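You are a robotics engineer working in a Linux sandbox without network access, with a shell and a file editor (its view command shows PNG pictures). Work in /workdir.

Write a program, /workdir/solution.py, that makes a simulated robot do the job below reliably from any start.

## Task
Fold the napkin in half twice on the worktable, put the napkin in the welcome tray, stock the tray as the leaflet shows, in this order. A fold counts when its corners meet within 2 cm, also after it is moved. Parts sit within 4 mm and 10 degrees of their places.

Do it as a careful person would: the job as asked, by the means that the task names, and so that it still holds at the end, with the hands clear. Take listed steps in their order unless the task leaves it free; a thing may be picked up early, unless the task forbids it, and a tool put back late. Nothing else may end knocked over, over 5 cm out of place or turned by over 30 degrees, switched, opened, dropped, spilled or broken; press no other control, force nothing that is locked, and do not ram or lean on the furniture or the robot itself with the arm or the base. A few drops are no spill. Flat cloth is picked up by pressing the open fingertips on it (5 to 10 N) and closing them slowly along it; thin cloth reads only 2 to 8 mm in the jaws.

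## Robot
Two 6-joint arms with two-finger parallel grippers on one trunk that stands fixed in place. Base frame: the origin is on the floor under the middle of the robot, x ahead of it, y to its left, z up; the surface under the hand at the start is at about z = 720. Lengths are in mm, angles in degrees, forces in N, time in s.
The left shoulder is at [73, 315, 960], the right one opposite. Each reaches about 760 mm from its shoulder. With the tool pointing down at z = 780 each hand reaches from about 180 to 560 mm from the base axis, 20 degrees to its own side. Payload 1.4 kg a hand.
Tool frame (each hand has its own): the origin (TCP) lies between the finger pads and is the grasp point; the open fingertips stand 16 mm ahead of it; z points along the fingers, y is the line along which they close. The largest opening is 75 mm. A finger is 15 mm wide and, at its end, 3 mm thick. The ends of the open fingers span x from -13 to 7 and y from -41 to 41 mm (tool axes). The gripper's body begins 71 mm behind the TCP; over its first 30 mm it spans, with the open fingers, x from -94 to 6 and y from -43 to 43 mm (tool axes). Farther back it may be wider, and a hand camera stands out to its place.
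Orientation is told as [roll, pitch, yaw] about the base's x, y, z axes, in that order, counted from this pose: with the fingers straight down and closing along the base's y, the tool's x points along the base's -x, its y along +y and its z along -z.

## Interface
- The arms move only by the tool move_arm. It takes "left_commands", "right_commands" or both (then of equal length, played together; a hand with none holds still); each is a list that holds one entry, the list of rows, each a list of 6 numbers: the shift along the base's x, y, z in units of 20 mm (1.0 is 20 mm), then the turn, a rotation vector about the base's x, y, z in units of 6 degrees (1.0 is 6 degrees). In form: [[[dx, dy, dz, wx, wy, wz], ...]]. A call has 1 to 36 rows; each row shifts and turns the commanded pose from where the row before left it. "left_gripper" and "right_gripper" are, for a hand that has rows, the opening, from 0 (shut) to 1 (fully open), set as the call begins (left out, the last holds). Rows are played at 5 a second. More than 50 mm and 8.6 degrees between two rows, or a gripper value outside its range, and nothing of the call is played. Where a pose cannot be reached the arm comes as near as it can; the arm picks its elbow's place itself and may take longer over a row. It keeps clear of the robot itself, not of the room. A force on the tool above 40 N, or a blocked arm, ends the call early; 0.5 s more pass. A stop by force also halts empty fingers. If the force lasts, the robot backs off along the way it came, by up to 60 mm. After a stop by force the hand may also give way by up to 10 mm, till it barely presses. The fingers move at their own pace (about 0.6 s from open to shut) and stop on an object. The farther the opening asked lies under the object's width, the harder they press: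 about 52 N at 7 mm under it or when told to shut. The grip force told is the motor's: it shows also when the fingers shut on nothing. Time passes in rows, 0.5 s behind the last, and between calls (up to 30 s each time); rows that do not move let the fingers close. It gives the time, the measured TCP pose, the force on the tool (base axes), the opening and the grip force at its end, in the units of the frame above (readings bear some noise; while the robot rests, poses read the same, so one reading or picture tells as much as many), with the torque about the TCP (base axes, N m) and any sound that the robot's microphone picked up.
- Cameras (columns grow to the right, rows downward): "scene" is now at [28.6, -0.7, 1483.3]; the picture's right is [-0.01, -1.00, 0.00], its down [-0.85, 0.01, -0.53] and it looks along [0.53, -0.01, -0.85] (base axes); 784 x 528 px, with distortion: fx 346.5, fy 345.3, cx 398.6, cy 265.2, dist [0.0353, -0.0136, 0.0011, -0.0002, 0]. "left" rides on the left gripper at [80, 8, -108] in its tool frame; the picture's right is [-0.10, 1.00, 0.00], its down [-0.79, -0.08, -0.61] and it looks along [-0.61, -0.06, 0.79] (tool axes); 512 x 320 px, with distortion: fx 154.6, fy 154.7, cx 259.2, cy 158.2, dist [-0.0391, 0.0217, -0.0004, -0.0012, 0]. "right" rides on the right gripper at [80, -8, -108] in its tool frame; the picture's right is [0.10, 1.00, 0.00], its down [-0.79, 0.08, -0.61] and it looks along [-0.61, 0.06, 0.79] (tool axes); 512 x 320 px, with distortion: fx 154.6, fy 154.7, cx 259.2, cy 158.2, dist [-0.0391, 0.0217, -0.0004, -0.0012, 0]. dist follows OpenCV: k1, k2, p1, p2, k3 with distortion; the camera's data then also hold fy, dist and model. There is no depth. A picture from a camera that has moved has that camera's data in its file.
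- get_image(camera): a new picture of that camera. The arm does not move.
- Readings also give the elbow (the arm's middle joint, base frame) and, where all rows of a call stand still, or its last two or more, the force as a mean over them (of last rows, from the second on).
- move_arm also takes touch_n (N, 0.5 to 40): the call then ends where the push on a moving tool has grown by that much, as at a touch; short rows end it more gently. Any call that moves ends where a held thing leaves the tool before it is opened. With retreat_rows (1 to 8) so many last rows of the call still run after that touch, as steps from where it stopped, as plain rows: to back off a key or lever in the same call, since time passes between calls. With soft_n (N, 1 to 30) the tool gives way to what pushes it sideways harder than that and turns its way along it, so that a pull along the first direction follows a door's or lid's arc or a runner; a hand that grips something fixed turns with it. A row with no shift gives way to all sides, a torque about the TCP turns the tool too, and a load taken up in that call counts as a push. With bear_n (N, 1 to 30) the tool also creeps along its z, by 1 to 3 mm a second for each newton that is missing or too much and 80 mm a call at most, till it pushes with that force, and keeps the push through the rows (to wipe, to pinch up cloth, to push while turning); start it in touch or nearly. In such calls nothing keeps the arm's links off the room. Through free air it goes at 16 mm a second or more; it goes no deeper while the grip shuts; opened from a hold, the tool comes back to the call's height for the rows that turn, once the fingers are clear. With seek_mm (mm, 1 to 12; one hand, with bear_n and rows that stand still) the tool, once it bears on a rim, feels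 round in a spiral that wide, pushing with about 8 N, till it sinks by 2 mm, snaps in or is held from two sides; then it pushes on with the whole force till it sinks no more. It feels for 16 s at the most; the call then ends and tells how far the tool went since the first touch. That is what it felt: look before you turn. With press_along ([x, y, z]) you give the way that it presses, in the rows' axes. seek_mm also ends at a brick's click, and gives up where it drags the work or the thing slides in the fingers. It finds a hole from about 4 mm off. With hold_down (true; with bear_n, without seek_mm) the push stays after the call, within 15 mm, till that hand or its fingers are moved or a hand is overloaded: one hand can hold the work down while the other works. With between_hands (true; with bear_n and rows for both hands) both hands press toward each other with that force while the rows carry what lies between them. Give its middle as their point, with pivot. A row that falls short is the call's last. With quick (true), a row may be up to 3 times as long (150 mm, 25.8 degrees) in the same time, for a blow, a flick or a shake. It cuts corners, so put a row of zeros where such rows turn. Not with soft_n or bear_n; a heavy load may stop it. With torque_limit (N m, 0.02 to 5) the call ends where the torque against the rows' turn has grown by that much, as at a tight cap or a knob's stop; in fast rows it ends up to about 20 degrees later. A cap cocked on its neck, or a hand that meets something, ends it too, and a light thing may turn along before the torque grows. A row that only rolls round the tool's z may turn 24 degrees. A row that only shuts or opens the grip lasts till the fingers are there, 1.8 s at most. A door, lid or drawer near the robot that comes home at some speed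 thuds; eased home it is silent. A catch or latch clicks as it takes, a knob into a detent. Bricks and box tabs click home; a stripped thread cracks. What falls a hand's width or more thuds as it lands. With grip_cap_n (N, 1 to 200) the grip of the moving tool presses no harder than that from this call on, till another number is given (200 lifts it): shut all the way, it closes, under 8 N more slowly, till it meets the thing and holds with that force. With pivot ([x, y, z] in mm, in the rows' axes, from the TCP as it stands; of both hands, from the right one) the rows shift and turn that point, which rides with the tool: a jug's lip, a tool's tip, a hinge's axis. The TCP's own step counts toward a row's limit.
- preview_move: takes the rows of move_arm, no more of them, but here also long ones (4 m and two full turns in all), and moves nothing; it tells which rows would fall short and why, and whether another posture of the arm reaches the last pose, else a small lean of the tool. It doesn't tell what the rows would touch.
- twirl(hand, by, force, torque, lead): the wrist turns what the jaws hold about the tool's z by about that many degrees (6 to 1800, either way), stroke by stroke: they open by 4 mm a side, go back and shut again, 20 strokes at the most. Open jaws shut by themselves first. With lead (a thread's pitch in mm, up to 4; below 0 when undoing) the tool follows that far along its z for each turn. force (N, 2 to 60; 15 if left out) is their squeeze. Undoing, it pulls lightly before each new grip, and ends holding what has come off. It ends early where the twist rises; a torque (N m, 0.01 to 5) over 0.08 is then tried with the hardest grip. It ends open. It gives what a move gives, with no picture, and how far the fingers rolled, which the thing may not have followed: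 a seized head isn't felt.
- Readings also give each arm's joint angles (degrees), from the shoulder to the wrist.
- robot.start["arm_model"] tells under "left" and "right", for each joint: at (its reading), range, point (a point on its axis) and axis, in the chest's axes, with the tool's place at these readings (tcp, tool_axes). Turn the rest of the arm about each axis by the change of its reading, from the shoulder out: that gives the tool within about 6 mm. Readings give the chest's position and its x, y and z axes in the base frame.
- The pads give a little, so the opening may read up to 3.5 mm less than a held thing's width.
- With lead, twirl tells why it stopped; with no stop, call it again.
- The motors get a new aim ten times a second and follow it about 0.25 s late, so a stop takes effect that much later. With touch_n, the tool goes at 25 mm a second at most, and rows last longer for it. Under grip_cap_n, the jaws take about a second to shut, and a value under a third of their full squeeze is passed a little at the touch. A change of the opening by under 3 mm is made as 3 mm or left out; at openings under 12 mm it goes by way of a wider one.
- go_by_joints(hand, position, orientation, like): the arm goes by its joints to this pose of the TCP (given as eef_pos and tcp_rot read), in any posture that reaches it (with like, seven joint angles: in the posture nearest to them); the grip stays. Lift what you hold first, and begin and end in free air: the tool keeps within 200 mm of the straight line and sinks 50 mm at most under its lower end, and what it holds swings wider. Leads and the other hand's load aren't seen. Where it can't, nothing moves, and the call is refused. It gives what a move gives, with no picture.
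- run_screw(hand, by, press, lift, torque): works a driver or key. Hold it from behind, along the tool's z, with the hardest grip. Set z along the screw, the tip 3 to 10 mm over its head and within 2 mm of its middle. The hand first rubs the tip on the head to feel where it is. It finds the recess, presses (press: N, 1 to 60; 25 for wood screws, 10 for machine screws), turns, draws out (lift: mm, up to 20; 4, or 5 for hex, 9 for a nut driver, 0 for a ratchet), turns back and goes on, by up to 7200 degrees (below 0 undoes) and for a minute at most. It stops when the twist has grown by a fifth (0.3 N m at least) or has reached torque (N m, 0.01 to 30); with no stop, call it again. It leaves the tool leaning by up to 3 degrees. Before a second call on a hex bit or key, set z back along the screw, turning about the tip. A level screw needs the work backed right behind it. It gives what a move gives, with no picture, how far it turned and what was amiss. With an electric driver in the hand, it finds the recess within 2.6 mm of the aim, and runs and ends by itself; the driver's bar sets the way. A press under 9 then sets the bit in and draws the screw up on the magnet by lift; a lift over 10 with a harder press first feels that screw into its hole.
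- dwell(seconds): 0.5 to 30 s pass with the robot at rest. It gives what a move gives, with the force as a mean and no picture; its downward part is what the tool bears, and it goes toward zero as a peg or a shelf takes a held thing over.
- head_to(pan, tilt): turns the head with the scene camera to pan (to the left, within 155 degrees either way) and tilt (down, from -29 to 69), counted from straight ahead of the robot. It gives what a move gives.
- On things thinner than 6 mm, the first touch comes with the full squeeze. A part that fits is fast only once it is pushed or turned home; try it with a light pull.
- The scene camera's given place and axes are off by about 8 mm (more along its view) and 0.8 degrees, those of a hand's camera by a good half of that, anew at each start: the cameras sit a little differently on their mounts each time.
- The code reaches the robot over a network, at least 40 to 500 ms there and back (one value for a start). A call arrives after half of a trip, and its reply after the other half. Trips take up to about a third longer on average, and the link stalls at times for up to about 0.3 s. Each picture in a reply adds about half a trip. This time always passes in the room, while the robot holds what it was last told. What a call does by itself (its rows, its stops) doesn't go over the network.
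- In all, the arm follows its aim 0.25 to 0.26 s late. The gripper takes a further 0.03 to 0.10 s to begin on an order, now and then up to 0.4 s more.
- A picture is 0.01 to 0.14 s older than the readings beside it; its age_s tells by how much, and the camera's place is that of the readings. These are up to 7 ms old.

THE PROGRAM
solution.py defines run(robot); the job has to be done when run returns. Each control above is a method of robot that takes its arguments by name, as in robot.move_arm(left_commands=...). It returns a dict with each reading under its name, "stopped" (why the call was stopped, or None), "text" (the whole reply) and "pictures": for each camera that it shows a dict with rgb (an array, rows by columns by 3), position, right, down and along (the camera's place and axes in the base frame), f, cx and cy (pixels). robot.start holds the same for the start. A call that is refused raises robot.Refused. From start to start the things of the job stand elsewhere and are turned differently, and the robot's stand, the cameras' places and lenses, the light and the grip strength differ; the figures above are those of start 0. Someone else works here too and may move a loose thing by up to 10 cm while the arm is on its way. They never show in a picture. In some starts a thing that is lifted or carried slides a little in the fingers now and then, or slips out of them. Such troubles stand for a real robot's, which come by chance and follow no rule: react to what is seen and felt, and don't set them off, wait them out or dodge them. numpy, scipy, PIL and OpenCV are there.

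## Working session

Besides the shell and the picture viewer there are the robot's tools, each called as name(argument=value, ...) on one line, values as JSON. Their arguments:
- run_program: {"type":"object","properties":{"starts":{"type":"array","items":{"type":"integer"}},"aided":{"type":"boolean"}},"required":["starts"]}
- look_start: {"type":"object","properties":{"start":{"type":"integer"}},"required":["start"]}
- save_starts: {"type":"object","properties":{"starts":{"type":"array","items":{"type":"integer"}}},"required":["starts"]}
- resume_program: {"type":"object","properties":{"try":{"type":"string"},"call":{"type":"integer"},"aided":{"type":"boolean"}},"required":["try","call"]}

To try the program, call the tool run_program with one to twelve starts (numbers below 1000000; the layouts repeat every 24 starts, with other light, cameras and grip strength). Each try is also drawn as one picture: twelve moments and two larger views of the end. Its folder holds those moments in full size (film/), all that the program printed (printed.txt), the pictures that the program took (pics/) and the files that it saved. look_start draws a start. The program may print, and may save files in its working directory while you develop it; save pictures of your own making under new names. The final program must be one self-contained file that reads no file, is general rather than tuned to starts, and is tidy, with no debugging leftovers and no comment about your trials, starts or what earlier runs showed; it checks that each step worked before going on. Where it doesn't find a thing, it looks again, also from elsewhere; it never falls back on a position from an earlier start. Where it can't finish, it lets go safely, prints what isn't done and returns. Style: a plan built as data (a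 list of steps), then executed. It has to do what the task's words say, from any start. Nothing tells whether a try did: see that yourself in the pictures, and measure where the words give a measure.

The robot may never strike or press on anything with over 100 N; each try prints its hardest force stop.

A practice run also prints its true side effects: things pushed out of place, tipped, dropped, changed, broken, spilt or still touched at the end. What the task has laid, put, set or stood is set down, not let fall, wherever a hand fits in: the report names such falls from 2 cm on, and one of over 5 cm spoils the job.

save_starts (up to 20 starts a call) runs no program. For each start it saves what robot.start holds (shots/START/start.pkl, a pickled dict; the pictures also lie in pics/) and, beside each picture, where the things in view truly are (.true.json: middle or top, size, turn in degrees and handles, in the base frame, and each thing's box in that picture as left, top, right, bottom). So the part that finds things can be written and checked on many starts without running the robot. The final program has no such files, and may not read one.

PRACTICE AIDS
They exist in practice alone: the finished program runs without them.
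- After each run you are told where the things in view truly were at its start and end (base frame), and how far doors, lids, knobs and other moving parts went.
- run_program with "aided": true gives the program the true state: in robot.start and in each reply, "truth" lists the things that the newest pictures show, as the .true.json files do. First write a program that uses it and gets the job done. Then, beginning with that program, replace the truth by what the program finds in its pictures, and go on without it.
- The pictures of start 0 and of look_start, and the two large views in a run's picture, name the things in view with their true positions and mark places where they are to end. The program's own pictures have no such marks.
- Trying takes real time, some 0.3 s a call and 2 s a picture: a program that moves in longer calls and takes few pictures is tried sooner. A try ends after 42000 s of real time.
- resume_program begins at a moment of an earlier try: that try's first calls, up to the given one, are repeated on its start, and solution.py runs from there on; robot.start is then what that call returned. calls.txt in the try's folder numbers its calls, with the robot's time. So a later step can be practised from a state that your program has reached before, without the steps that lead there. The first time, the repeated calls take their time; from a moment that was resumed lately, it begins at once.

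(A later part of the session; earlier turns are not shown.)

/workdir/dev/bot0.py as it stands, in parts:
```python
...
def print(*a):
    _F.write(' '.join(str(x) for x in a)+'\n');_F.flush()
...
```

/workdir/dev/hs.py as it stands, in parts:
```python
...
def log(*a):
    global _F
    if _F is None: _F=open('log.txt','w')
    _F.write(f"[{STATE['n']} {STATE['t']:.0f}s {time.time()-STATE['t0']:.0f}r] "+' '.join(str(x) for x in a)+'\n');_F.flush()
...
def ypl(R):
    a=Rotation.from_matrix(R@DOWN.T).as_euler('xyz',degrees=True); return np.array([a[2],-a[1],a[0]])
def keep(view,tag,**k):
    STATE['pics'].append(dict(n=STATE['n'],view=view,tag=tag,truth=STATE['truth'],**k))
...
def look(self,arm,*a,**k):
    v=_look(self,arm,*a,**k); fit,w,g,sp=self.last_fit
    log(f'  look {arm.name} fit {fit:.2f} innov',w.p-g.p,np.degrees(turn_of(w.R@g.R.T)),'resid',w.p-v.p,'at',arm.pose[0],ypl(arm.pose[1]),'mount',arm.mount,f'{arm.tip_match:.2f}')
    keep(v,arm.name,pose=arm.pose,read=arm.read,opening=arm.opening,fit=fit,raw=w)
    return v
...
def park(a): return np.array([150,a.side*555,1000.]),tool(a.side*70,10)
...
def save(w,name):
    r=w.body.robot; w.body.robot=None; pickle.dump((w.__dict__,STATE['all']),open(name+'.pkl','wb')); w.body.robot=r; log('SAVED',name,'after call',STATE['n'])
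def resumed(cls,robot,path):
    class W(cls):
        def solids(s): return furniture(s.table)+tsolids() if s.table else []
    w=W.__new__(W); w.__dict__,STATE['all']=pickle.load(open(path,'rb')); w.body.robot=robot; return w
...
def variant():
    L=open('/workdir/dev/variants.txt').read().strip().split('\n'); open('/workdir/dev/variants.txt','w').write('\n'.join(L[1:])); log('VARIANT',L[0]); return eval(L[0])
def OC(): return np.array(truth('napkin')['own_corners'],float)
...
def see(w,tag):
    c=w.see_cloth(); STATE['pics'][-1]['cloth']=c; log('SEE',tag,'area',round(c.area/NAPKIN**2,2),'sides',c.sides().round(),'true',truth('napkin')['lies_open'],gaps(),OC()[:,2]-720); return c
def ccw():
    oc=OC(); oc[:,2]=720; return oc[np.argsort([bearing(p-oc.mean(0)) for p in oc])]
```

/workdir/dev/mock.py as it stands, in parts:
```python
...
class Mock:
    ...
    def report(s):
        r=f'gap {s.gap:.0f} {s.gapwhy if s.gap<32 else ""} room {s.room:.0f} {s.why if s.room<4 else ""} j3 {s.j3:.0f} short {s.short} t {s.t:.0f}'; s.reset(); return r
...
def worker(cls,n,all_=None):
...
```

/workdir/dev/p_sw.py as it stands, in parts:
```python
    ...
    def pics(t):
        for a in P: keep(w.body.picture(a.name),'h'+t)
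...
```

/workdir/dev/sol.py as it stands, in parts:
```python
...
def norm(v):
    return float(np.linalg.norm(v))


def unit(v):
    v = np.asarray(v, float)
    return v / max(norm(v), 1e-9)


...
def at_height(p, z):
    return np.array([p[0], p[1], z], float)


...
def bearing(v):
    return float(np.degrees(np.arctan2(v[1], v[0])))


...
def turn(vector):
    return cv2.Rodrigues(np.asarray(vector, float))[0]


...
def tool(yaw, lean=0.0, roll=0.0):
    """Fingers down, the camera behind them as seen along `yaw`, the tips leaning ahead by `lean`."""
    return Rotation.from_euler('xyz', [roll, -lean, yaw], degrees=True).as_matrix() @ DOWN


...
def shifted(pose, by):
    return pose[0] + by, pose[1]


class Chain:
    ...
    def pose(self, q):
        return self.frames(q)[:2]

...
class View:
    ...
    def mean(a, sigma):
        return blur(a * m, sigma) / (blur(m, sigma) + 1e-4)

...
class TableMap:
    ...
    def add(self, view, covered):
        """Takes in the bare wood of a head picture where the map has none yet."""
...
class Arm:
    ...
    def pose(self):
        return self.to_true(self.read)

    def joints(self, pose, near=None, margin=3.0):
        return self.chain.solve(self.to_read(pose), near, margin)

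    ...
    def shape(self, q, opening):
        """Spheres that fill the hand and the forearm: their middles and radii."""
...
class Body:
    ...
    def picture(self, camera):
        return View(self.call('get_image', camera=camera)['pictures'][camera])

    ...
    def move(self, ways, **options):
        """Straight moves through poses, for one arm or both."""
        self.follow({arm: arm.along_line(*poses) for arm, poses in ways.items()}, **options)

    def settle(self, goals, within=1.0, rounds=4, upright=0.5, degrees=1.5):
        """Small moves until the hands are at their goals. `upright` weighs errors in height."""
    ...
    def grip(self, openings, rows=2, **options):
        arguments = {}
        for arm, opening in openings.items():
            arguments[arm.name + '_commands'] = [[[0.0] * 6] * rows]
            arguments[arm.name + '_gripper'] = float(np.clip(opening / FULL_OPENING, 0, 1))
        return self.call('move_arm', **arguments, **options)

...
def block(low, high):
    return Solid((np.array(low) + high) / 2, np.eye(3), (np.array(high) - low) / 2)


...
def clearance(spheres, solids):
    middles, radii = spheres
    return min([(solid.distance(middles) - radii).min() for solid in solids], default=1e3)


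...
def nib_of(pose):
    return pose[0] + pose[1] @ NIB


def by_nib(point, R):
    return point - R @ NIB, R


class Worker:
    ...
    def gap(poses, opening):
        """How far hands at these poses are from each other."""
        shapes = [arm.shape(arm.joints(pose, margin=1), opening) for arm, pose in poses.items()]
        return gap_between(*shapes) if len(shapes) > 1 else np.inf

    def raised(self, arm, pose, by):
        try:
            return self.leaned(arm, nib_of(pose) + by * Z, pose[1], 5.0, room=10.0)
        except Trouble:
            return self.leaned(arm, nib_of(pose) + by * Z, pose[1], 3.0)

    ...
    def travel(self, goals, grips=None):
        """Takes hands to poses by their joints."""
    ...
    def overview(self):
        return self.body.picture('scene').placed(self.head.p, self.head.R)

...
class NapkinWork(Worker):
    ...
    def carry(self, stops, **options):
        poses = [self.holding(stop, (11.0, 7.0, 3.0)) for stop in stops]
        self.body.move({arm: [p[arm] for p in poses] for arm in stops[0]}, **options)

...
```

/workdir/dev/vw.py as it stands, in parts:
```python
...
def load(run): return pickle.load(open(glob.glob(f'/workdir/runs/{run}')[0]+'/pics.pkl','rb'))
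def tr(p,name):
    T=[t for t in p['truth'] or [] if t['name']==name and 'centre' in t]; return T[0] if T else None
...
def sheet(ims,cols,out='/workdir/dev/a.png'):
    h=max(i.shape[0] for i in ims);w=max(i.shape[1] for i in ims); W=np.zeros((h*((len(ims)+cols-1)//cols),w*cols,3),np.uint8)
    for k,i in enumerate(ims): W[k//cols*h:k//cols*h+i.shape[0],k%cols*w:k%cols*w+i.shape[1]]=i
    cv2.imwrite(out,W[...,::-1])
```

```bash
cd /workdir/dev && cat p_pt.py p_ridge.py p_fold.py t26.py sm.sh; cat mock.py; head -c 3000 truth.txt
```

```text
import sys; sys.path.insert(0,'/workdir/dev')
from hs import *
def rel(a,tag,way):
    d=(OC()-nib_of(a.pose))@np.array([way,np.cross(Z,way),Z]).T; log('REL',tag,a.opening,d.round().astype(int).tolist())
@guarded
def run(robot):
    V=variant(); w=resumed(NapkinWork,robot,f'/workdir/runs/{V["src"]}/half.pkl'); see(w,'half')
    C=ccw(); C=C[np.argsort(C[:,1])]; R,L=C[:2].mean(0),C[2:].mean(0); way=unit(R-L); f=np.cross(Z,way); a=w.left
    op=V['op']; p=w.choose_pinches({a:Pinch(L+V['inset']*way+V['side']*f,bearing(f),op)},0); w.pinch(p); keep(w.body.picture(a.name),'hup'); w.overview(); rel(a,'up',way)
    s=p[a].point; e=R-V['back']*way+V['side']*f; stops=[]
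    for t in np.linspace(0,1,9)[1:]:
        stops.append({a:(s+(e-s)*(1-np.cos(np.pi*t))/2+(V['h']*np.sin(np.pi*t)+14*t)*Z,tool(p[a].yaw,0,-V['roll']*t))})
    w.carry(stops[:4],pace=18,loaded=True); w.overview(); w.carry(stops[4:],pace=18,loaded=True); w.overview(); rel(a,'end',way); keep(w.body.picture(a.name),'hup'); n=nib_of(a.pose)
    w.body.grip({a:30},rows=3); keep(w.body.picture(a.name),'hup'); w.body.move({a:[shifted(a.pose,12*Z+25*way),shifted(a.pose,60*Z+45*way)]},pace=12)
    see(w,'fold2'); log('REL final',((OC()-n)@np.array([way,np.cross(Z,way),Z]).T).round().astype(int).tolist()); save(w,'quarter')
import sys; sys.path.insert(0,'/workdir/dev')
from hs import *
@guarded
def run(robot):
    n=startno(); w=resumed(NapkinWork,robot,f'/workdir/runs/018_start{n}/flat.pkl'); hooks(w); see(w,'flat')
    a,b,c,d=ccw(); R=a+143*unit(b-a); L=d+143*unit(c-d)
    lay=first(w.folds([[L,R],[(a+d)/2,(b+c)/2]],True),'none'); w.lay(lay); cl=see(w,'fold1'); w.way=way=lay.slope[-1]-lay.slope[0]; save(w,'half')
    C=cl.corners(); k=int(cl.sides()[0]>cl.sides()[1]); C=np.roll(C,k,axis=0)
    w.lay(first(w.folds([sorted([(C[1]+C[2])/2,(C[3]+C[0])/2],key=lambda p:p@way)],False),'none')); see(w,'fold2'); save(w,'quarter')
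import sys; sys.path.insert(0,'/workdir/dev')
from foldx import *
def OC(): return np.array(truth('napkin')['own_corners'],float)
def gaps():
    oc=OC(); return [round(norm(oc[i]-oc[j])) for i,j in ((0,1),(2,3),(1,2),(3,0),(0,2),(1,3))]
def before(s,cs):
    oc=OC(); s.held=[int(np.linalg.norm((oc-c)[:,:2],axis=1).argmin()) for c in cs]; s.cs=cs
    s.free_c=[i for i in range(4) if min(norm((oc[i]-c)[:2]) for c in cs)>60]
def true_bottom(s):
    B=[at_height(p,720) for p in OC()[s.free_c]]
    if s.stage==1: return B
    # fold 2: stack + fold end from the picture
    v=STATE['pics'][-1]['view']; c=find_cloth(v,s.table); st=(B[0]+B[1])/2; way=s.way
    d=c.outline-st; al=d@way; ac=d@X; sel=(al<40)&(ac>20)&(ac<124); sl,o=np.polyfit(ac[sel],al[sel],1)
    return [st,st+unit(X+np.clip(sl,-.3,.3)*way)*norm(s.cs[0]-s.cs[1])]
FW.before=before; FW.true_bottom=true_bottom
_b=FW.bottom
def bottom(s,way): s.way=way; return _b(s,way)
FW.bottom=bottom
@guarded
def run(robot):
    w=aided(FW,robot); k=startno()//24; w.UNPINCH=k%2==0
    def hook(tag,pinches=None):
        if tag=='plan':
            STATE['pics'][-1]['poses']=[p.pose for p in pinches.values()]; log('PLAN',[(p.point.round(),round(p.yaw),p.lean) for p in pinches.values()]); return
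        log('  ',tag,*[f'{a.name[0]} open {a.opening} nib {nib_of(a.pose)}' for a in w.arms])
        if tag in('hang','over') and w.stage: w.overview(); STATE['pics'][-1]['tag']=tag
    sol.HOOK=hook; w.stage=0
    def see(tag):
        c=w.see_cloth(); STATE['pics'][-1]['cloth']=c; log('SEE',tag,'area',round(c.area/NAPKIN**2,2),'sides',c.sides().round(),'true',truth('napkin')['lies_open'],gaps()); return c
    for i in range(7):
        c=see('spread'); oc=OC(); near=oc[np.argsort(oc[:,0])[:2]]
        if c.area>.87*NAPKIN**2 and norm(near[0]-near[1])>272: break
        try: w.spread_once(c)
        except Trouble as e: log('TROUBLE',e,[a.opening for a in w.arms])
    else: return
    save(w,'flat'); w.stage=1
    oc=OC(); oc[:,2]=720; C=oc[np.argsort([bearing(p-oc.mean(0)) for p in oc])]
    w.fold(C,[3]); c=see('fold1'); save(w,'half'); w.stage=2
    w.fold(c.corners(),[0,2]); c=see('fold2'); save(w,'quarter')
from vw import *
ims=[]
for r in sys.argv[2:]:
  for p in load(r+'_*'):
    if p['tag'] not in sys.argv[1].split(','): continue
    v=p['view']; t=tr(p,'napkin')
    if v.rgb.shape[0]>400:
        im=top(p,np.array(t['centre']) if t else np.array([400,0]),160,1.0)
    elif p['tag']=='hwide': im=v.rgb[:,96:416].copy()[::-1,::-1].copy()
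    else: im=cv2.resize(v.rgb[50:210,176:336],(320,320),interpolation=cv2.INTER_CUBIC)
    cv2.putText(im,f"{r} {p['n']} {p['tag']}",(3,14),0,.5,(0,90,0),2); ims.append(im)
sheet([cv2.resize(i,(240,240),interpolation=cv2.INTER_AREA) for i in ims],int(__import__("os").environ.get("C",7)))
for r in ../runs/$1_*; do echo ${r##*start}: $(grep -h "SEE\|TROUBLE\|  stopped\|^sol.Tr\|  !" $r/log.txt | sed 's/sides.*true/T/; s/ [0-9]*s [0-9]*r//; s/SEE//; s/spread area//; s/stopped//g; s/, / /g' | grep -v "!.*held thing" | cut -c1-${2:-75} | tr '\n' ';'); done
"""offline kinematic stand-in for the robot"""
import sys,json,pickle; sys.path.insert(0,'/workdir/dev')
import sol
from sol import *
import hs
import traceback
NAMES=['finger']*2*len(FINGER)+['body']*9+['neck','m1','m2','wrist','rod','rod','cam']+['fore']*7
class Mock:
    class Refused(Exception): pass
    def __init__(s,n):
        s.start=pickle.load(open(f'/workdir/shots/{n%24}/start.pkl','rb')); s.arms={k:Arm(k,s.start) for k in('left','right')}
        s.cmd={k:a.read for k,a in s.arms.items()}; s.qc={k:a.q.copy() for k,a in s.arms.items()}; s.open={k:75. for k in s.arms}
        s.t=0; s.solids=lambda:[]; s.held=1.5; s.reset()
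    def reset(s): s.gap=s.room=1e3; s.j3=1e3; s.short=0
    def reply(s,text=''):
        r=dict(stopped=None,text=text,time_s=s.t)
        for k,a in s.arms.items():
            p,R=a.chain.pose(a.q); y=hs.ypl(R); q=np.zeros(7); q[JOINTS]=np.degrees(a.q)
            r.update({k+'_eef_pos':p,k+'_tcp_rot':[y[2],-y[1],y[0]],k+'_joint angles':q,k+'_opening':s.open[k],k+'_finger_force':0,k+'_contact_force':[0,0,0]})
        return r
    def head_to(s,**k): return s.reply()
    def dwell(s,**k): return s.reply()
    def move_arm(s,**k):
        c0=dict(s.cmd); text=''; n=max(len(k.get(a+'_commands',[[]])[0]) for a in s.arms); assert 1<=n<=36; s.t+=n/5+.8
        for h in s.arms:
            if h+'_gripper' in k: s.open[h]=k[h+'_gripper']*75 or s.held
        for i in range(n):
            for h,a in s.arms.items():
                if h+'_commands' not in k: continue
                r=np.array(k[h+'_commands'][0][i]); assert norm(r[:3])<=2.5 and norm(r[3:])<=8.6/6,r
                c=s.cmd[h]=s.cmd[h][0]+20*r[:3],turn(np.radians(6*r[3:]))@s.cmd[h][1]; q=a.chain.solve(c,s.qc[h],0)
                if q is None: text='out of reach'; s.short+=1; s.short==1 and print('SHORT',h,i,n,np.degrees(s.qc[h]).round(),c[0].round(),hs.ypl(c[1]).round(),'belief err',s.w and [(x.chain.pose(x.q+x.lag)[0]-c0[h][0]).round() for x in s.w.arms if x.name==h],[f.name for f in traceback.extract_stack() if 'sol.py' in f.filename][-6:-2]); s.cmd[h]=a.chain.pose(s.qc[h]); continue
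                s.qc[h]=q; a.q=np.clip(a.q,q-SLACK,q+SLACK); s.j3=min(s.j3,np.degrees(q[2]))
            S=[a.shape(a.q,s.open[h]) for h,a in s.arms.items()]; g=gap_between(*S); s.near(S)
            if g<s.gap: s.gap=g; s.gapwhy=[f.name for f in traceback.extract_stack() if 'sol.py' in f.filename][-7:-3]
        return s.reply(text)
    def near(s,S):
        for (c,r),h in zip(S,s.arms):
            for j,x in enumerate(s.solids()):
                d=x.distance(c+max(0,718-c[:,2].min())*Z)-r
                if d.min()<s.room:
                    s.room=d.min(); s.why=f"({h} {NAMES[d.argmin()]} vs {j}@{x.centre.round()} nib {nib_of(s.arms[h].chain.pose(s.arms[h].q)).round()} in {[f.name for f in traceback.extract_stack() if 'sol.py' in f.filename][-7:-3]})"
    def report(s):
        r=f'gap {s.gap:.0f} {s.gapwhy if s.gap<32 else ""} room {s.room:.0f} {s.why if s.room<4 else ""} j3 {s.j3:.0f} short {s.short} t {s.t:.0f}'; s.reset(); return r
def true_things(n):
    T=json.load(open(f'/workdir/shots/{n%24}/pics/000_scene.true.json')); return T if isinstance(T,list) else T['things']
def worker(cls,n,all_=None):
    hs.log=lambda *a:None
    m=Mock(n); hs.STATE['all']=T=all_ or true_things(n)
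    class W(cls):
        def solids(s): return furniture(s.table)+hs.tsolids()
        def look(s,arm): pass
    w=W(m); w.table=TableMap(np.array([t for t in T if t['name']=='worktable'][0]['top'][:2])); m.solids=w.solids; m.w=w
    w.covered=np.zeros_like(w.table.known); return w,m
--- 0
  napkin [457.0, 40.0, 742.0] 780.0 0.2 [[462.0, 38.0, 720.0], [503.0, -40.0, 725.0], [401.0, 6.0, 721.0], [464.0, 132.0, 721.0]]
   worktable [660, -5, 720] [1230, 800] -90 
   welcome tray [536, -276, 726] [212, 214] 166 
   welcome tray [521, -337, 734] [228, 356, 28] 166 0
   schnapps flask [333, 363, 790] [40, 40, 122] -149 0
   cranberry jam jar [661, 262, 740] [40, 40, 48] -86 90
   apricot jam jar [267, 301, 740] [40, 40, 48] 87 90
   little honey jar [602, 360, 753] [40, 40, 48] -122 0
   pewter cup [539, 404, 751] [36, 35, 44] 52 0
   pewter cup [424, 365, 751] [36, 35, 44] -92 0
   souvenir cow bell [422, 285, 757] [32, 32, 56] -92 0
   wooden heart [410, 481, 730] [38, 22, 60] 179 99
   pantry board [463, 324, 724] [170, 300, 9] -92 0
--- 1
  napkin [457.0, -60.0, 742.0] 780.0 0.2 [[462.0, -62.0, 720.0], [503.0, -140.0, 725.0], [401.0, -94.0, 721.0], [464.0, 32.0, 721.0]]
   worktable [660, -105, 720] [1230, 800] -90 
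   welcome tray [431, -384, 726] [212, 214] -90 
   welcome tray [494, -384, 734] [228, 356, 28] -90 0
   schnapps flask [609, 392, 740] [40, 40, 122] 180 90
   cranberry jam jar [654, 196, 740] [40, 40, 48] 95 90
   apricot jam jar [322, 159, 753] [40, 40, 48] 1 0
   little honey jar [534, 312, 753] [40, 40, 48] -153 0
   pewter cup [360, 285, 751] [36, 35, 44] 122 0
   pewter cup [420, 270, 751] [36, 35, 44] -90 0
   souvenir cow bell [420, 190, 757] [32, 32, 56] -90 0
   wooden heart [369, 155, 759] [38, 22, 60] 92 0
   pantry board [460, 230, 724] [170, 300, 9] -90 0
--- 2
  napkin [507.0, 90.0, 742.0] 780.0 0.2 [[512.0, 88.0, 720.0], [553.0, 10.0, 725.0], [451.0, 56.0, 721.0], [514.0, 182.0, 721.0]]
   worktable [710, 45, 720] [1230, 800] -90 
   welcome tray [589, -256, 726] [212, 214] 158 
   welcome tray [565, -314, 734] [228, 356, 28] 158 0
   schnapps flask [622, 447, 790] [40, 40, 122] -78 0
   cranberry jam jar [638, 369, 753] [40, 40, 48] -78 0
   apricot jam jar [387, 305, 753] [40, 40, 48] -1 0
   little honey jar [565, 354, 753] [40, 40, 48] -78 0
   pewter cup [501, 464, 751] [36, 35, 44] 85 0
   pewter cup [429, 436, 751] [36, 35, 44] -13 0
   souvenir cow bell [446, 292, 757] [32, 32, 56] 97 0
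   wooden heart [394, 359, 759] [38, 22, 60] -172 0
   pantry board [522, 386, 724] [170, 300, 9] -78 0
--- 3
  napkin [457.0, 40.0, 742.0] 780.0 0.2 [[462.0, 38.0, 720.0], [503.0, -40.0, 725.0], [401.0, 6.0, 721.0], [464.0, 132.0, 721.0]]
   worktable [660, -5, 720] [1230, 800] -90 
   welcome tray [536, -342, 726] [212, 214] 124 
   welcome tray [484, -378, 734] [228, 356, 28] 124 0
   schnapps flask [494, 492, 740] [40, 40, 122] -1 90
   cranberry jam jar [652, 255, 740] [40, 40, 48] 93 90
   apricot jam jar [351, 200, 740] [40, 40, 48] 1 90
   little honey jar [495, 290, 753] [40, 40, 48] -90 0
   pewter cup [495, 370, 751] [36, 35, 44] -90 0
   pewter cup [367, 412, 751] [36, 35, 44] 123 0
   souvenir cow bell [420, 290, 757] [32, 32, 56] -90 0
   wooden heart [280, 363, 730] [38, 22, 60] 129 99
   pan
```

View /workdir/start0/pics/000_scene.png

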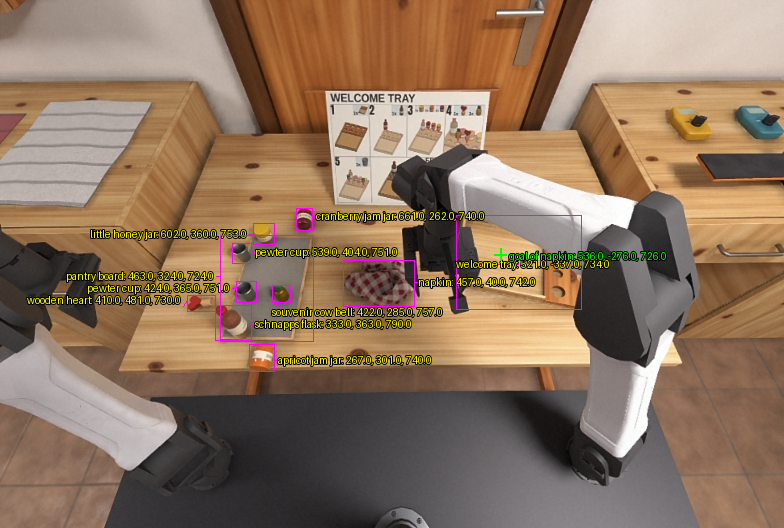

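```bash
cd /workdir && ls runs | tr '\n' ' '; echo; ls runs/035_*; cat runs/035_*/printed.txt | head; python3 -c "
import json
T=json.load(open('shots/0/pics/000_scene.true.json'))
T=T if isinstance(T,list) else T
print(json.dumps(T)[:2500])"; nproc; free -g
```

```text
003_start0 004_start18 004_start5 005_start19 005_start2 005_start44 005_start8 006_start18 007_start18 007_start8 008_start18 009_start114 009_start138 009_start162 009_start18 009_start186 009_start42 009_start66 009_start90 010_start114 010_start138 010_start18 010_start42 010_start66 010_start90 012_start1 012_start18 012_start2 012_start21 012_start22 012_start5 013_start21 013_start29 013_start45 013_start49 013_start5 013_start69 013_start93 013_start94 014_start0 014_start112 014_start140 014_start26 014_start45 014_start55 014_start8 014_start86 015_start0 016_start0 016_start112 016_start140 016_start26 016_start55 016_start69 016_start8 016_start86 017_start0 017_start108 017_start136 017_start165 017_start185 017_start26 017_start51 017_start77 018_start0 018_start108 018_start136 018_start165 018_start185 018_start26 018_start51 018_start77 019_start136 020_start77 021_start165 022_start108 023_start136 024_start77 025_start108 026_start136 027_start136 028_start136 029_start136 030_start77 031_start136 032_start136 033_start136 034_start136 035_start136 
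calls.txt
film
film.png
log.txt
pics
pics.pkl
printed.txt
solution.py
EXC e 1103, in carry
    poses = [self.holding(stop, (11.0, 7.0, 3.0)) for stop in stops]
             ~~~~~~~~~~~~^^^^^^^^^^^^^^^^^^^^^^^^
  File "/workdir/dev/sol.py", line 1100, in holding
    raise Trouble('the hands cannot hold the napkin there')
sol.Trouble: the hands cannot hold the napkin there

{"time_s": 0.0, "things": [{"name": "napkin", "centre": [457.0, 40.0, 742.0], "corners": [[454.0, 139.0, 728.0], [414.0, -21.0, 762.0], [503.0, -40.0, 725.0], [512.0, 93.0, 746.0]], "top_z": 780.0, "own_corners": [[462.0, 38.0, 720.0], [503.0, -40.0, 725.0], [401.0, 6.0, 721.0], [464.0, 132.0, 721.0]], "lies_open": 0.2, "box": [343, 260, 414, 306]}, {"name": "worktable", "top": [660.0, -5.0, 720.0], "size": [1230.0, 800.0], "yaw": -90.0}, {"name": "welcome tray", "top": [536.0, -276.0, 726.0], "size": [212.0, 214.0], "yaw": 166.0}, {"name": "welcome tray", "centre": [521.0, -337.0, 734.0], "size": [228.0, 356.0, 28.0], "yaw": 166.0, "tilt": 0, "foot_top_z": [720.0, 748.0], "box": [456, 215, 581, 309]}, {"name": "schnapps flask", "centre": [333.0, 363.0, 790.0], "size": [40.0, 40.0, 122.0], "yaw": -149.0, "tilt": 0, "foot_top_z": [729.0, 851.0], "box": [215, 305, 251, 340]}, {"name": "cranberry jam jar", "centre": [661.0, 262.0, 740.0], "size": [40.0, 40.0, 48.0], "yaw": -86.0, "tilt": 90, "foot_top_z": [717.0, 763.0], "box": [296, 208, 312, 230]}, {"name": "apricot jam jar", "centre": [267.0, 301.0, 740.0], "size": [40.0, 40.0, 48.0], "yaw": 87.0, "tilt": 90, "foot_top_z": [717.0, 763.0], "box": [249, 344, 274, 371]}, {"name": "little honey jar", "centre": [602.0, 360.0, 753.0], "size": [40.0, 40.0, 48.0], "yaw": -122.0, "tilt": 0, "foot_top_z": [729.0, 777.0], "box": [253, 223, 274, 244]}, {"name": "pewter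 cup", "centre": [539.0, 404.0, 751.0], "size": [36.0, 35.0, 44.0], "yaw": 52.0, "tilt": 0, "foot_top_z": [729.0, 773.0], "box": [232, 243, 251, 263]}, {"name": "pewter cup", "centre": [424.0, 365.0, 751.0], "size": [36.0, 35.0, 44.0], "yaw": -92.0, "tilt": 0, "foot_top_z": [729.0, 773.0], "box": [236, 281, 256, 302]}, {"name": "souvenir cow bell", "centre": [422.0, 285.0, 757.0], "size": [32.0, 32.0, 56.0], "yaw": -92.0, "tilt": 0, "foot_top_z": [729.0, 785.0], "box": [272, 285, 290, 302]}, {"name": "wooden heart", "centre": [410.0, 481.0, 730.0], "size": [38.0, 22.0, 60.0], "yaw": 179.0, "tilt": 99, "foot_top_z": [714.0, 745.0], "box": [187, 295, 215, 311]}, {"name": "pantry board", "centre": [463.0, 324.0, 724.0], "size": [170.0, 300.0, 9.0], "yaw": -92.0, "tilt": 0, "foot_top_z": [720.0, 729.0], "box": [220, 235, 313, 341]}]}
2
               total        used        free      shared  buff/cache   available
Mem:               3           0           3           0           0           3
Swap:              0           0           0
```

```bash
cd /workdir/dev && cat vw.py p_sw.py p_k.py | head -70; python3 - <<'E'
from vw import *
for r in ['028','032','034','035']:
    print(r,[(p['n'],p['tag']) for p in load(r+'_*')])
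E
```

```text
import sys,pickle,glob; sys.path.insert(0,'/workdir/dev')
from sol import *
def load(run): return pickle.load(open(glob.glob(f'/workdir/runs/{run}')[0]+'/pics.pkl','rb'))
def tr(p,name):
    T=[t for t in p['truth'] or [] if t['name']==name and 'centre' in t]; return T[0] if T else None
def top(p,c,half=200,res=1.0,z=722,label='',mark=True):
    s=np.arange(half,-half,-res); x,y=np.meshgrid(c[0]+s,c[1]+s,indexing='ij'); v=p['view']
    P=np.stack([x,y,np.full(x.shape,z)],-1); uv=v.project(P)
    im=cv2.remap(v.rgb,uv[...,0].astype('f4'),uv[...,1].astype('f4'),cv2.INTER_CUBIC)
    t=tr(p,'napkin')
    if t and mark:
        for i,k in enumerate(t['own_corners']):
            k=v.p+(np.array(k)-v.p)*(z-v.p[2])/(k[2]-v.p[2]); q=(int((c[1]+half-k[1])/res),int((c[0]+half-k[0])/res))
            cv2.circle(im,q,3,(0,0,255),-1); cv2.putText(im,str(i),(q[0]+5,q[1]),0,.5,(0,0,255),1)
    cv2.putText(im,label,(3,14),0,.5,(0,90,0),2); return im
def sheet(ims,cols,out='/workdir/dev/a.png'):
    h=max(i.shape[0] for i in ims);w=max(i.shape[1] for i in ims); W=np.zeros((h*((len(ims)+cols-1)//cols),w*cols,3),np.uint8)
    for k,i in enumerate(ims): W[k//cols*h:k//cols*h+i.shape[0],k%cols*w:k%cols*w+i.shape[1]]=i
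    cv2.imwrite(out,W[...,::-1])
import sys; sys.path.insert(0,'/workdir/dev')
from hs import *
def trial(w,wishes,op,steps=(),tag=''):
    P={a:w.choose_pinches({a:x},op,10)[a] for a,x in wishes.items()}; log('PLAN',tag,[(p.point.round(),round(p.yaw),p.lean) for p in P.values()])
    poses=w.approach(P,op)
    depths={a:np.clip(18*(norm(flat(p[0])-a.chain.base)/430)**1.5,12,24) for a,p in poses.items()}
    w.body.move({a:[shifted(p,-depths[a]*Z)] for a,p in poses.items()},pace=10,pressing=True)
    def pics(t):
        for a in P: keep(w.body.picture(a.name),'h'+t)
    pics('pressed')
    for s in steps: w.body.grip({a:s for a in P},rows=4,grip_cap_n=60); pics('step')
    w.body.grip({a:0 for a in P},rows=8,grip_cap_n=60)
    w.body.move({a:[w.raised(a,p,25),w.raised(a,p,70)] for a,p in poses.items()},pace=15); pics('up'); w.overview()
    for a in P:
        d=(OC()-nib_of(a.pose))@a.pose[1]; log('HELD',a.name,a.opening,[(i,d[i].round().tolist()) for i in np.argsort(np.linalg.norm(d,axis=1))[:2]])
    w.body.move({a:[shifted(p,6*Z)] for a,p in poses.items()},pace=15); w.let_go(P)
@guarded
def run(robot):
    V=variant(); w=resumed(NapkinWork,robot,f'/workdir/runs/{V["src"]}/half.pkl'); see(w,'half')
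    def cs():
        C=ccw(); C=C[np.argsort(C[:,1])]; R,L=C[:2].mean(0),C[2:].mean(0); u=unit(L-R); return L,R,u,np.cross(u,Z)
    L,R,u,f=cs()
    trial(w,{w.left:(L+V['d']*unit(f-u),bearing(f-u)),w.right:(R+V['e'][0]*u+V['e'][1]*f,bearing(f))},V['op'],(45,25),'corners'); see(w,'after')
    L,R,u,f=cs()
    trial(w,{w.right:((L+R)/2+V['m']*f,bearing(u))},V['op'],(45,25),'mid'); see(w,'after')
import sys; sys.path.insert(0,'/workdir/dev')
from hs import *
def pic(w,a): keep(w.body.picture(a.name),'hwide')
def rel(a,tag,u):
    d=(OC()-nib_of(a.pose))@np.array([u,np.cross(Z,u),Z]).T; log('REL',tag,a.opening,d.round().astype(int).tolist())
@guarded
def run(robot):
    V=variant(); w=resumed(NapkinWork,robot,f'/workdir/runs/{V["src"]}/half.pkl'); cl=see(w,'half')
    C=cl.corners(); k=int(cl.sides()[0]>cl.sides()[1]); C=np.roll(C,k,axis=0); o,c=sorted([(C[1]+C[2])/2,(C[3]+C[0])/2],key=lambda p:p@w.way); u=unit(c-o)
    A,B=w.right,w.left
    P=w.choose_pinches({A:Pinch(c-V['inset']*u,bearing(u),75)},0); w.pinch(P); s=P[A].point; T=P[A].pose[1]
    w.travel({B:w.leaned(B,at_height(o-110*u+40*X,790),tool(bearing(u),15))},{B:75})
    for h in (45,90,135,180,225):
        w.carry([{A:(s+h*Z+V['back']*h*u,T)}],pace=12,loaded=True); pic(w,B); w.overview(); rel(A,h,u)
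    w.park(B); way=unit(u+np.cross(u,Z)*np.sign(np.cross(u,Z)[0])); end=s+40*way; start=end-250*way
    w.carry([{A:(start+225*Z,T)},{A:(start+205*Z,T)}],pace=18,rest=3,loaded=True); w.carry([{A:(end+8*Z,T)}],pace=18,loaded=True); w.let_go([A]); see(w,'fold2'); save(w,'quarter')
028 [(1, 'scene'), (3, 'left'), (4, 'right'), (9, 'hpressed'), (10, 'hpressed'), (12, 'hstep'), (13, 'hstep'), (15, 'hstep'), (16, 'hstep'), (19, 'hup'), (20, 'hup'), (21, 'scene'), (27, 'scene'), (29, 'right'), (33, 'hpressed'), (35, 'hstep'), (37, 'hstep'), (40, 'hup'), (41, 'scene'), (47, 'scene')]
032 [(1, 'scene'), (3, 'left'), (9, 'hup'), (10, 'scene'), (12, 'scene'), (14, 'scene'), (15, 'hup'), (17, 'hup'), (21, 'scene')]
034 [(1, 'scene'), (3, 'right'), (11, 'hup'), (12, 'scene'), (14, 'left'), (20, 'hup'), (21, 'scene'), (30, 'scene')]
035 [(1, 'scene'), (3, 'right'), (11, 'hwide'), (12, 'scene'), (14, 'hwide'), (15, 'scene'), (17, 'hwide'), (18, 'scene'), (20, 'hwide'), (21, 'scene'), (23, 'hwide'), (24, 'scene')]
```

```bash
cd /workdir/dev && python3 - <<'E'
from vw import *
ims=[]
for p in load('035_*'):
    if p['tag']=='hwide' and p['n']<21: ims.append(cv2.resize(p['view'].rgb[:220,120:400][::-1,::-1],None,fx=2.2,fy=2.2,interpolation=cv2.INTER_CUBIC))
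sheet(ims,2)
E
grep REL ../runs/035*/log.txt
```

```text
[12 217s 96r] REL 45 2.5 [[-99, 127, -41], [-96, 116, -40], [-78, -135, -38], [-82, -130, -32]]
[15 220s 108r] REL 90 2.5 [[-87, 90, -87], [-84, 78, -87], [-53, -112, -84], [-58, -108, -80]]
[18 222s 119r] REL 135 2.5 [[-65, 41, -134], [-59, 28, -133], [-29, -69, -134], [-42, -68, -134]]
[21 224s 130r] REL 180 2.5 [[-51, -2, -157], [-37, -20, -149], [-6, -24, -165], [-54, -43, -152]]
[24 227s 141r] REL 225 2.5 [[-51, -5, -154], [-35, -21, -146], [-2, -19, -164], [-44, -49, -151]]
```

View /workdir/dev/a.png

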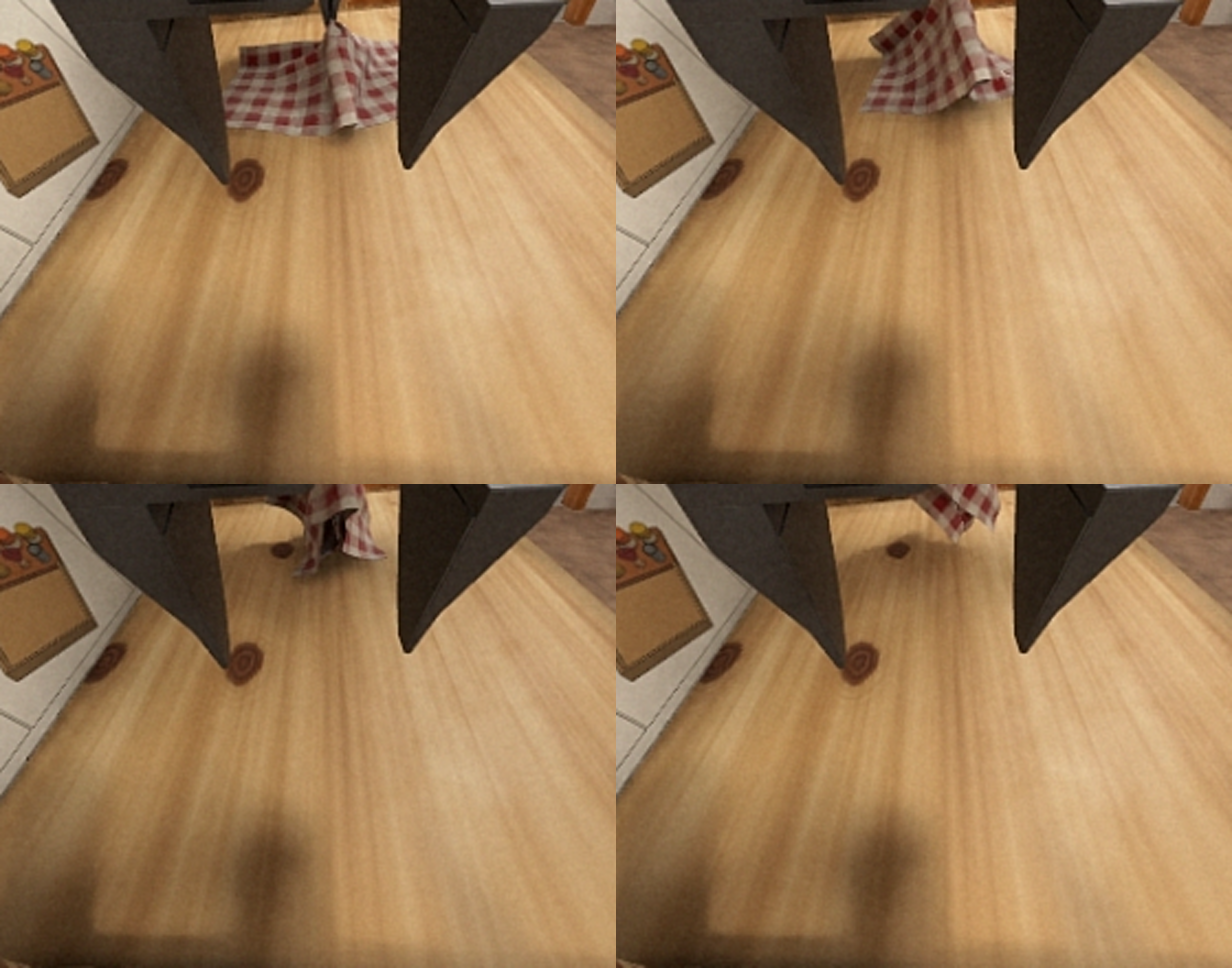

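```bash
cd /workdir/dev && python3 - <<'E'
from vw import *
D=[];S=set()
for r in sorted(glob.glob('/workdir/runs/0[123]*/pics.pkl')):
    try: P=pickle.load(open(r,'rb'))
    except Exception as e: continue
    for p in P:
        t=tr(p,'napkin') if p.get('truth') else None
        if not t or 'own_corners' not in t or t['top_z']==780: continue
        for c in t['corners']:
            for o in t['own_corners']:
                k=(tuple(c),tuple(o))
                if k in S: continue
                S.add(k); D.append(norm(np.array(c)-o))
D=np.array(D); h=np.histogram(D,np.arange(1,310,2))[0]
print(len(D)); print(' '.join(f'{2*i+2}:{n}' for i,n in enumerate(h)))
E
```

```text
4680
2:2 4:2 6:2 8:18 10:13 12:20 14:115 16:21 18:21 20:12 22:27 24:13 26:32 28:38 30:29 32:10 34:10 36:18 38:12 40:12 42:15 44:20 46:12 48:8 50:10 52:13 54:11 56:11 58:18 60:10 62:12 64:12 66:11 68:10 70:17 72:10 74:10 76:11 78:13 80:14 82:15 84:24 86:15 88:20 90:11 92:6 94:13 96:20 98:18 100:28 102:26 104:20 106:30 108:29 110:34 112:29 114:27 116:27 118:27 120:23 122:20 124:25 126:18 128:36 130:44 132:26 134:31 136:27 138:25 140:47 142:45 144:43 146:38 148:17 150:17 152:17 154:19 156:16 158:23 160:28 162:18 164:16 166:19 168:20 170:19 172:21 174:17 176:21 178:16 180:19 182:27 184:27 186:28 188:18 190:15 192:20 194:16 196:16 198:16 200:23 202:12 204:21 206:11 208:16 210:13 212:23 214:18 216:24 218:23 220:20 222:16 224:21 226:19 228:16 230:19 232:14 234:12 236:12 238:23 240:15 242:24 244:27 246:20 248:13 250:19 252:25 254:19 256:26 258:26 260:38 262:37 264:38 266:38 268:31 270:46 272:39 274:26 276:42 278:44 280:71 282:55 284:57 286:60 288:64 290:71 292:54 294:61 296:25 298:22 300:16 302:18 304:17 306:26 308:18
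```

```bash
cd /workdir/dev
grep -h "NAP\|SEE" ../runs/032_start136/log.txt | head -3; grep -h "VARIANT" ../runs/03[1-5]*/log.txt; python3 - <<'E'
from mock import *
w,m=worker(NapkinWork,136)
a=w.left
print(np.degrees([a.chain.low,a.chain.high]))
for x in (300,350,400,450):
  for y in (250,200,150,100,50,0,-50,-100,-150):
    ok=[r for r in range(-80,81,5) if (q:=a.joints(by_nib(np.array([x,y,730.]),tool(0,0,r)),margin=6)) is not None and clearance(a.shape(q,30),[block([-1e3,-1e3,0],[1e3,1e3,715])])>0]
    print(f'{y}:{min(ok) if ok else ""}..{max(ok) if ok else ""}',end='  ')
  print(' x',x)
E
```

```text
[1 0s 1r] NAP  735.0 0.5 [[280, 158, 730], [286, 154, 728], [279, -136, 725], [274, -132, 732]]
[1 0s 1r] SEE half area 0.51 sides [147. 292. 147. 287.] true 0.5 [7, 9, 290, 290, 294, 286] [10.  8.  5. 12.]
[10 201s 40r] NAP  767.0 0.46 [[282, 153, 751], [293, 149, 755], [274, -109, 725], [259, -88, 727]]
[0 0s 0r] VARIANT dict(src='019_start136',op=46,inset=14,side=62,back=28,h=105,roll=35)
[0 0s 0r] VARIANT dict(src='019_start136',op=46,inset=14,side=28,back=28,h=105,roll=35)
[0 0s 0r] VARIANT dict(src='019_start136',kind='reversal',op=46,inset=14,side=66,back=26,draw=21)
[0 0s 128r] VARIANT dict(src='029_start136',kind='tent',h=55)
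[0 0s 0r] VARIANT dict(src='029_start136',inset=14,back=0.2)
[[-148.  -88.    2.  -88.    2. -118.]
 [ 173.  118.  175.   88.  178.  118.]]
250:-45..45  200:-45..45  150:-45..45  100:-45..45  50:-45..35  0:-45..25  -50:-45..20  -100:-45..10  -150:-45..0   x 300
250:-45..45  200:-45..45  150:-45..45  100:-45..40  50:-45..30  0:-45..20  -50:-45..10  -100:-45..0  -150:-45..-10   x 350
250:-45..45  200:-45..45  150:-45..40  100:-45..30  50:-45..20  0:-45..10  -50:-45..0  -100:-45..-10  -150:-45..-20   x 400
250:-45..45  200:-45..40  150:-45..30  100:-45..20  50:-45..10  0:-45..0  -50:-45..-10  -100:-45..-25  -150:-45..-35   x 450
```

```bash
cd /workdir/dev && grep -h "SEE" ../runs/0{19,20,21,22,23,24,25,29,30}*/log.txt | cut -c1-170; grep -h "NAP" ../runs/032_start136/log.txt; grep -h "NAP\|REL" ../runs/034_start136/log.txt
```

```text
[1 0s 398r] SEE flat area 0.94 sides [280. 270. 278. 289.] true 0.94 [282, 281, 269, 292, 401, 394]
[21 186s 537r] SEE fold1 area 0.51 sides [147. 293. 147. 287.] true 0.5 [7, 9, 290, 290, 294, 286]
[1 0s 737r] SEE flat area 0.95 sides [279. 271. 282. 291.] true 0.95 [291, 266, 276, 286, 386, 404]
[24 313s 888r] SEE fold1 area 0.52 sides [148. 291. 149. 289.] true 0.5 [290, 294, 7, 3, 293, 290]
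[1 0s 428r] SEE flat area 0.93 sides [279. 288. 275. 269.] true 0.91 [287, 274, 275, 275, 393, 393]
[22 188s 548r] SEE fold1 area 0.51 sides [150. 296. 147. 282.] true 0.51 [289, 285, 20, 17, 291, 284]
[1 0s 790r] SEE flat area 0.93 sides [318. 231. 217. 331.] true 0.88 [281, 284, 253, 283, 398, 380]
[1 0s 2r] SEE flat area 0.94 sides [280. 270. 278. 289.] true 0.94 [282, 281, 269, 292, 401, 394]
[20 187s 127r] SEE fold1 area 0.51 sides [147. 291. 144. 290.] true 0.51 [30, 12, 291, 287, 290, 289]
[41 231s 294r] SEE fold2 area 0.35 sides [134. 225. 194. 181.] true 0.35 [187, 116, 73, 19, 130, 178]
[1 0s 2r] SEE flat area 0.95 sides [279. 270. 281. 291.] true 0.95 [291, 266, 276, 286, 386, 404]
[1 0s 2r] SEE flat area 0.93 sides [318. 231. 217. 330.] true 0.88 [281, 284, 253, 283, 398, 380]
[22 344s 183r] SEE fold1 area 0.49 sides [295. 141. 290. 140.] true 0.49 [36, 19, 285, 291, 309, 267]
[1 0s 2r] SEE flat area 0.94 sides [280. 270. 278. 289.] true 0.94 [282, 281, 269, 292, 401, 394] [ 1.  1. 11.  4.]
[22 191s 157r] SEE fold1 area 0.5 sides [295. 143. 285. 144.] true 0.49 [8, 10, 288, 289, 294, 282] [ 2.  3.  4. 11.]
[1 0s 2r] SEE flat area 0.95 sides [279. 270. 282. 291.] true 0.95 [291, 266, 276, 286, 386, 404] [ 1.  1. 29.  4.]
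[24 319s 160r] SEE fold1 area 0.5 sides [295. 143. 294. 142.] true 0.51 [293, 293, 15, 30, 306, 280] [ 1.  4. 12.  3.]
[53 378s 400r] SEE fold2 area 0.31 sides [136. 204. 181. 163.] true 0.31 [25, 104, 94, 165, 108, 165] [ 1. 13. 19. 17.]
[1 0s 1r] NAP  735.0 0.5 [[280, 158, 730], [286, 154, 728], [279, -136, 725], [274, -132, 732]]
[10 201s 40r] NAP  767.0 0.46 [[282, 153, 751], [293, 149, 755], [274, -109, 725], [259, -88, 727]]
[12 205s 56r] NAP  854.0 0.28 [[277, 31, 838], [288, 28, 843], [274, -109, 725], [260, -88, 727]]
[14 209s 77r] NAP  754.0 0.21 [[269, -91, 737], [280, -94, 743], [276, -112, 721], [262, -92, 725]]
[21 222s 107r] NAP  748.0 0.24 [[268, -158, 732], [286, -127, 734], [275, -111, 721], [262, -91, 727]]
[1 0s 129r] NAP  737.0 0.49 [[578, 63, 722], [572, 58, 723], [287, 20, 724], [292, 26, 731]]
[12 211s 191r] NAP  799.0 0.35 [[544, 33, 727], [542, 34, 727], [323, 1, 724], [331, 5, 729]]
[12 211s 191r] REL first 2.5
[19 233s 292r] REL second 8.0
[21 233s 296r] NAP  808.0 0.28 [[495, 55, 724], [492, 54, 724], [357, 20, 723], [364, 25, 728]]
[30 261s 403r] NAP  768.0 0.24 [[420, 48, 723], [402, 41, 736], [378, 48, 724], [400, 44, 738]]
```

```bash
cd /workdir/dev && cat > p_tn.py <<'E'
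import sys; sys.path.insert(0,'/workdir/dev')
from hs import *
def pic(w,a,tag='hup'): keep(w.body.picture(a.name),tag)
def by_tip(p,R,op,s=1): return p-R@np.array([0,s*(op/2+2),16.]),R
def tip(a,s=1): return a.pose[0]+a.pose[1]@np.array([0,s*(a.opening/2+2),16.])
def body(w,V,L,R,way,f,rel):
    A,B=w.right,w.left; yaw=bearing(f)
    pin=L+22*way+16*f; push=L+V['pw']*way+152*f
    pa=by_nib(pin,tool(yaw,0,35)); pb=by_nib(push,tool(yaw,0,-35))
    log('gap',w.gap({A:pa,B:shifted(pb,-V['d']*f)},0))
    w.travel({A:w.raised(A,pa,60),B:w.raised(B,pb,60)},{A:0,B:0}); w.look(A); w.look(B)
    h={A:shifted(pa,14*Z),B:shifted(pb,10*Z)}; w.body.move({a:[p] for a,p in h.items()},pace=18); w.body.settle(h,within=1.5,rounds=3)
    w.body.move({A:[shifted(pa,-8*Z)],B:[shifted(pb,-4*Z)]},pace=8,pressing=True); log('down',nib_of(A.pose),nib_of(B.pose))
    w.body.move({B:[shifted(pb,-V['d']*f-1*Z)]},pace=8,pressing=True); log('pushed',nib_of(B.pose)); pic(w,B); pic(w,A); rel('pushed')
    w.body.move({B:[shifted(pb,(15-V['d'])*f+10*Z),shifted(pb,-60*way+60*Z)]},pace=15); pic(w,A)
    w.body.move({A:[shifted(pa,20*Z),shifted(pa,100*Z+120*way)]},pace=15)
    op=V['op']; T=tool(yaw,0,-V['roll']); mid=L+V['at']*f
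    w.travel({B:by_tip(mid-25*way+40*Z,T,op)},{B:op}); w.look(B); w.overview(); rel('arch')
    g=by_tip(mid-15*way+3*Z,T,op); w.body.move({B:[g]},pace=12); w.body.settle({B:g},within=1.2,rounds=3,upright=1); pic(w,B); log('tip',tip(B)-mid)
    w.body.move({B:[by_tip(mid+V['depth']*way+3*Z,T,op)]},pace=8); pic(w,B); log('tip',tip(B)-mid)
    w.body.grip({B:0},rows=6,grip_cap_n=60); pic(w,B); s=nib_of(B.pose); e=R+V['land']*f-V['depth']*.8*way; rel('shut')
    stops=[]
    for t in np.linspace(0,1,9)[1:]:
        p=at_height(s+(e-s)*(1-np.cos(np.pi*t))/2,s[2]+(734-s[2])*t+V['h']*np.sin(np.pi*t)); p+=f*((e-p)@f)*min(1,3*t)
        stops.append({B:(p,tool(yaw,0,-V['roll']+(V['roll']+V['end'])*t))})
    w.carry(stops[:2],pace=15,loaded=True); w.overview(); rel('q1'); w.carry(stops[2:5],pace=15,loaded=True); w.overview(); w.carry(stops[5:],pace=15,loaded=True); w.overview(); rel('end'); pic(w,B); log('end',nib_of(B.pose)-R,ypl(B.pose[1]))
    w.body.grip({B:16},rows=3); pic(w,B); w.body.move({B:[w.raised(B,shifted(B.pose,22*way),10),w.raised(B,shifted(B.pose,35*way),60)]},pace=10)
@guarded
def run(robot):
    V=variant(); w=resumed(NapkinWork,robot,f'/workdir/runs/{V["src"]}/half.pkl'); see(w,'half')
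    C=ccw(); C=C[np.argsort(C[:,1])]; R,L=C[:2].mean(0),C[2:].mean(0); way=unit(R-L); f=np.cross(Z,way)
    def rel(tag): log('REL',tag,w.left.opening,((OC()-L)@np.array([way,f,Z]).T).round().astype(int).tolist())
    body(w,V,L,R,way,f,rel); see(w,'fold2'); rel('final'); save(w,'quarter')
E
cat > t29.py <<'E'
from mock import *
import p_tn,sys
p_tn.log=print; p_tn.pic=lambda *a:None
w,m=worker(NapkinWork,136); w.overview=lambda:None; w.park()
L,R=np.array([283,156,720.]),np.array([276,-134,720.]); way=unit(R-L); f=np.cross(Z,way)
p_tn.body(w,eval(sys.argv[1]),L,R,way,f,lambda t:print(t,m.report()))
E
python3 t29.py "dict(pw=20,d=48,op=50,roll=50,at=52,depth=24,land=72,h=70,end=10)"; cp p_tn.py ../solution.py; echo "dict(src='019_start136',pw=20,d=48,op=50,roll=50,at=52,depth=24,land=72,h=70,end=10)" > variants.txt
```

```text
gap 39.60923507362048
down [298.4 133.6 711.9] [434.5 132.3 716. ]
pushed [386.5 133.5 719. ]
pushed gap 40  room 22  j3 81 short 0 t 23
arch gap 41  room 21  j3 80 short 0 t 34
tip [ 0.4 15.   3. ]
tip [ -0.6 -24.    3. ]
shut gap 99  room 9  j3 122 short 0 t 40
q1 gap 80  room 40  j3 114 short 0 t 42
end gap -70 ['carry', 'move'] room 52  j3 42 short 0 t 48
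end [72.4 17.5 14. ] [-0.4  8.8 -2.2]
```

```bash
cd /workdir/dev && sed -i 's/    op=V\[.op.\]; T=tool/    w.park(A); op=V["op"]; T=tool/' p_tn.py && python3 t29.py "dict(pw=20,d=48,op=50,roll=50,at=52,depth=24,land=72,h=70,end=10)" | tail -3; cp p_tn.py ../solution.py
```

```text
q1 gap 491  room 40  j3 114 short 0 t 49
end gap 333  room 55  j3 42 short 0 t 55
end [72.4 17.5 14. ] [-0.4  8.8 -2.2]
```

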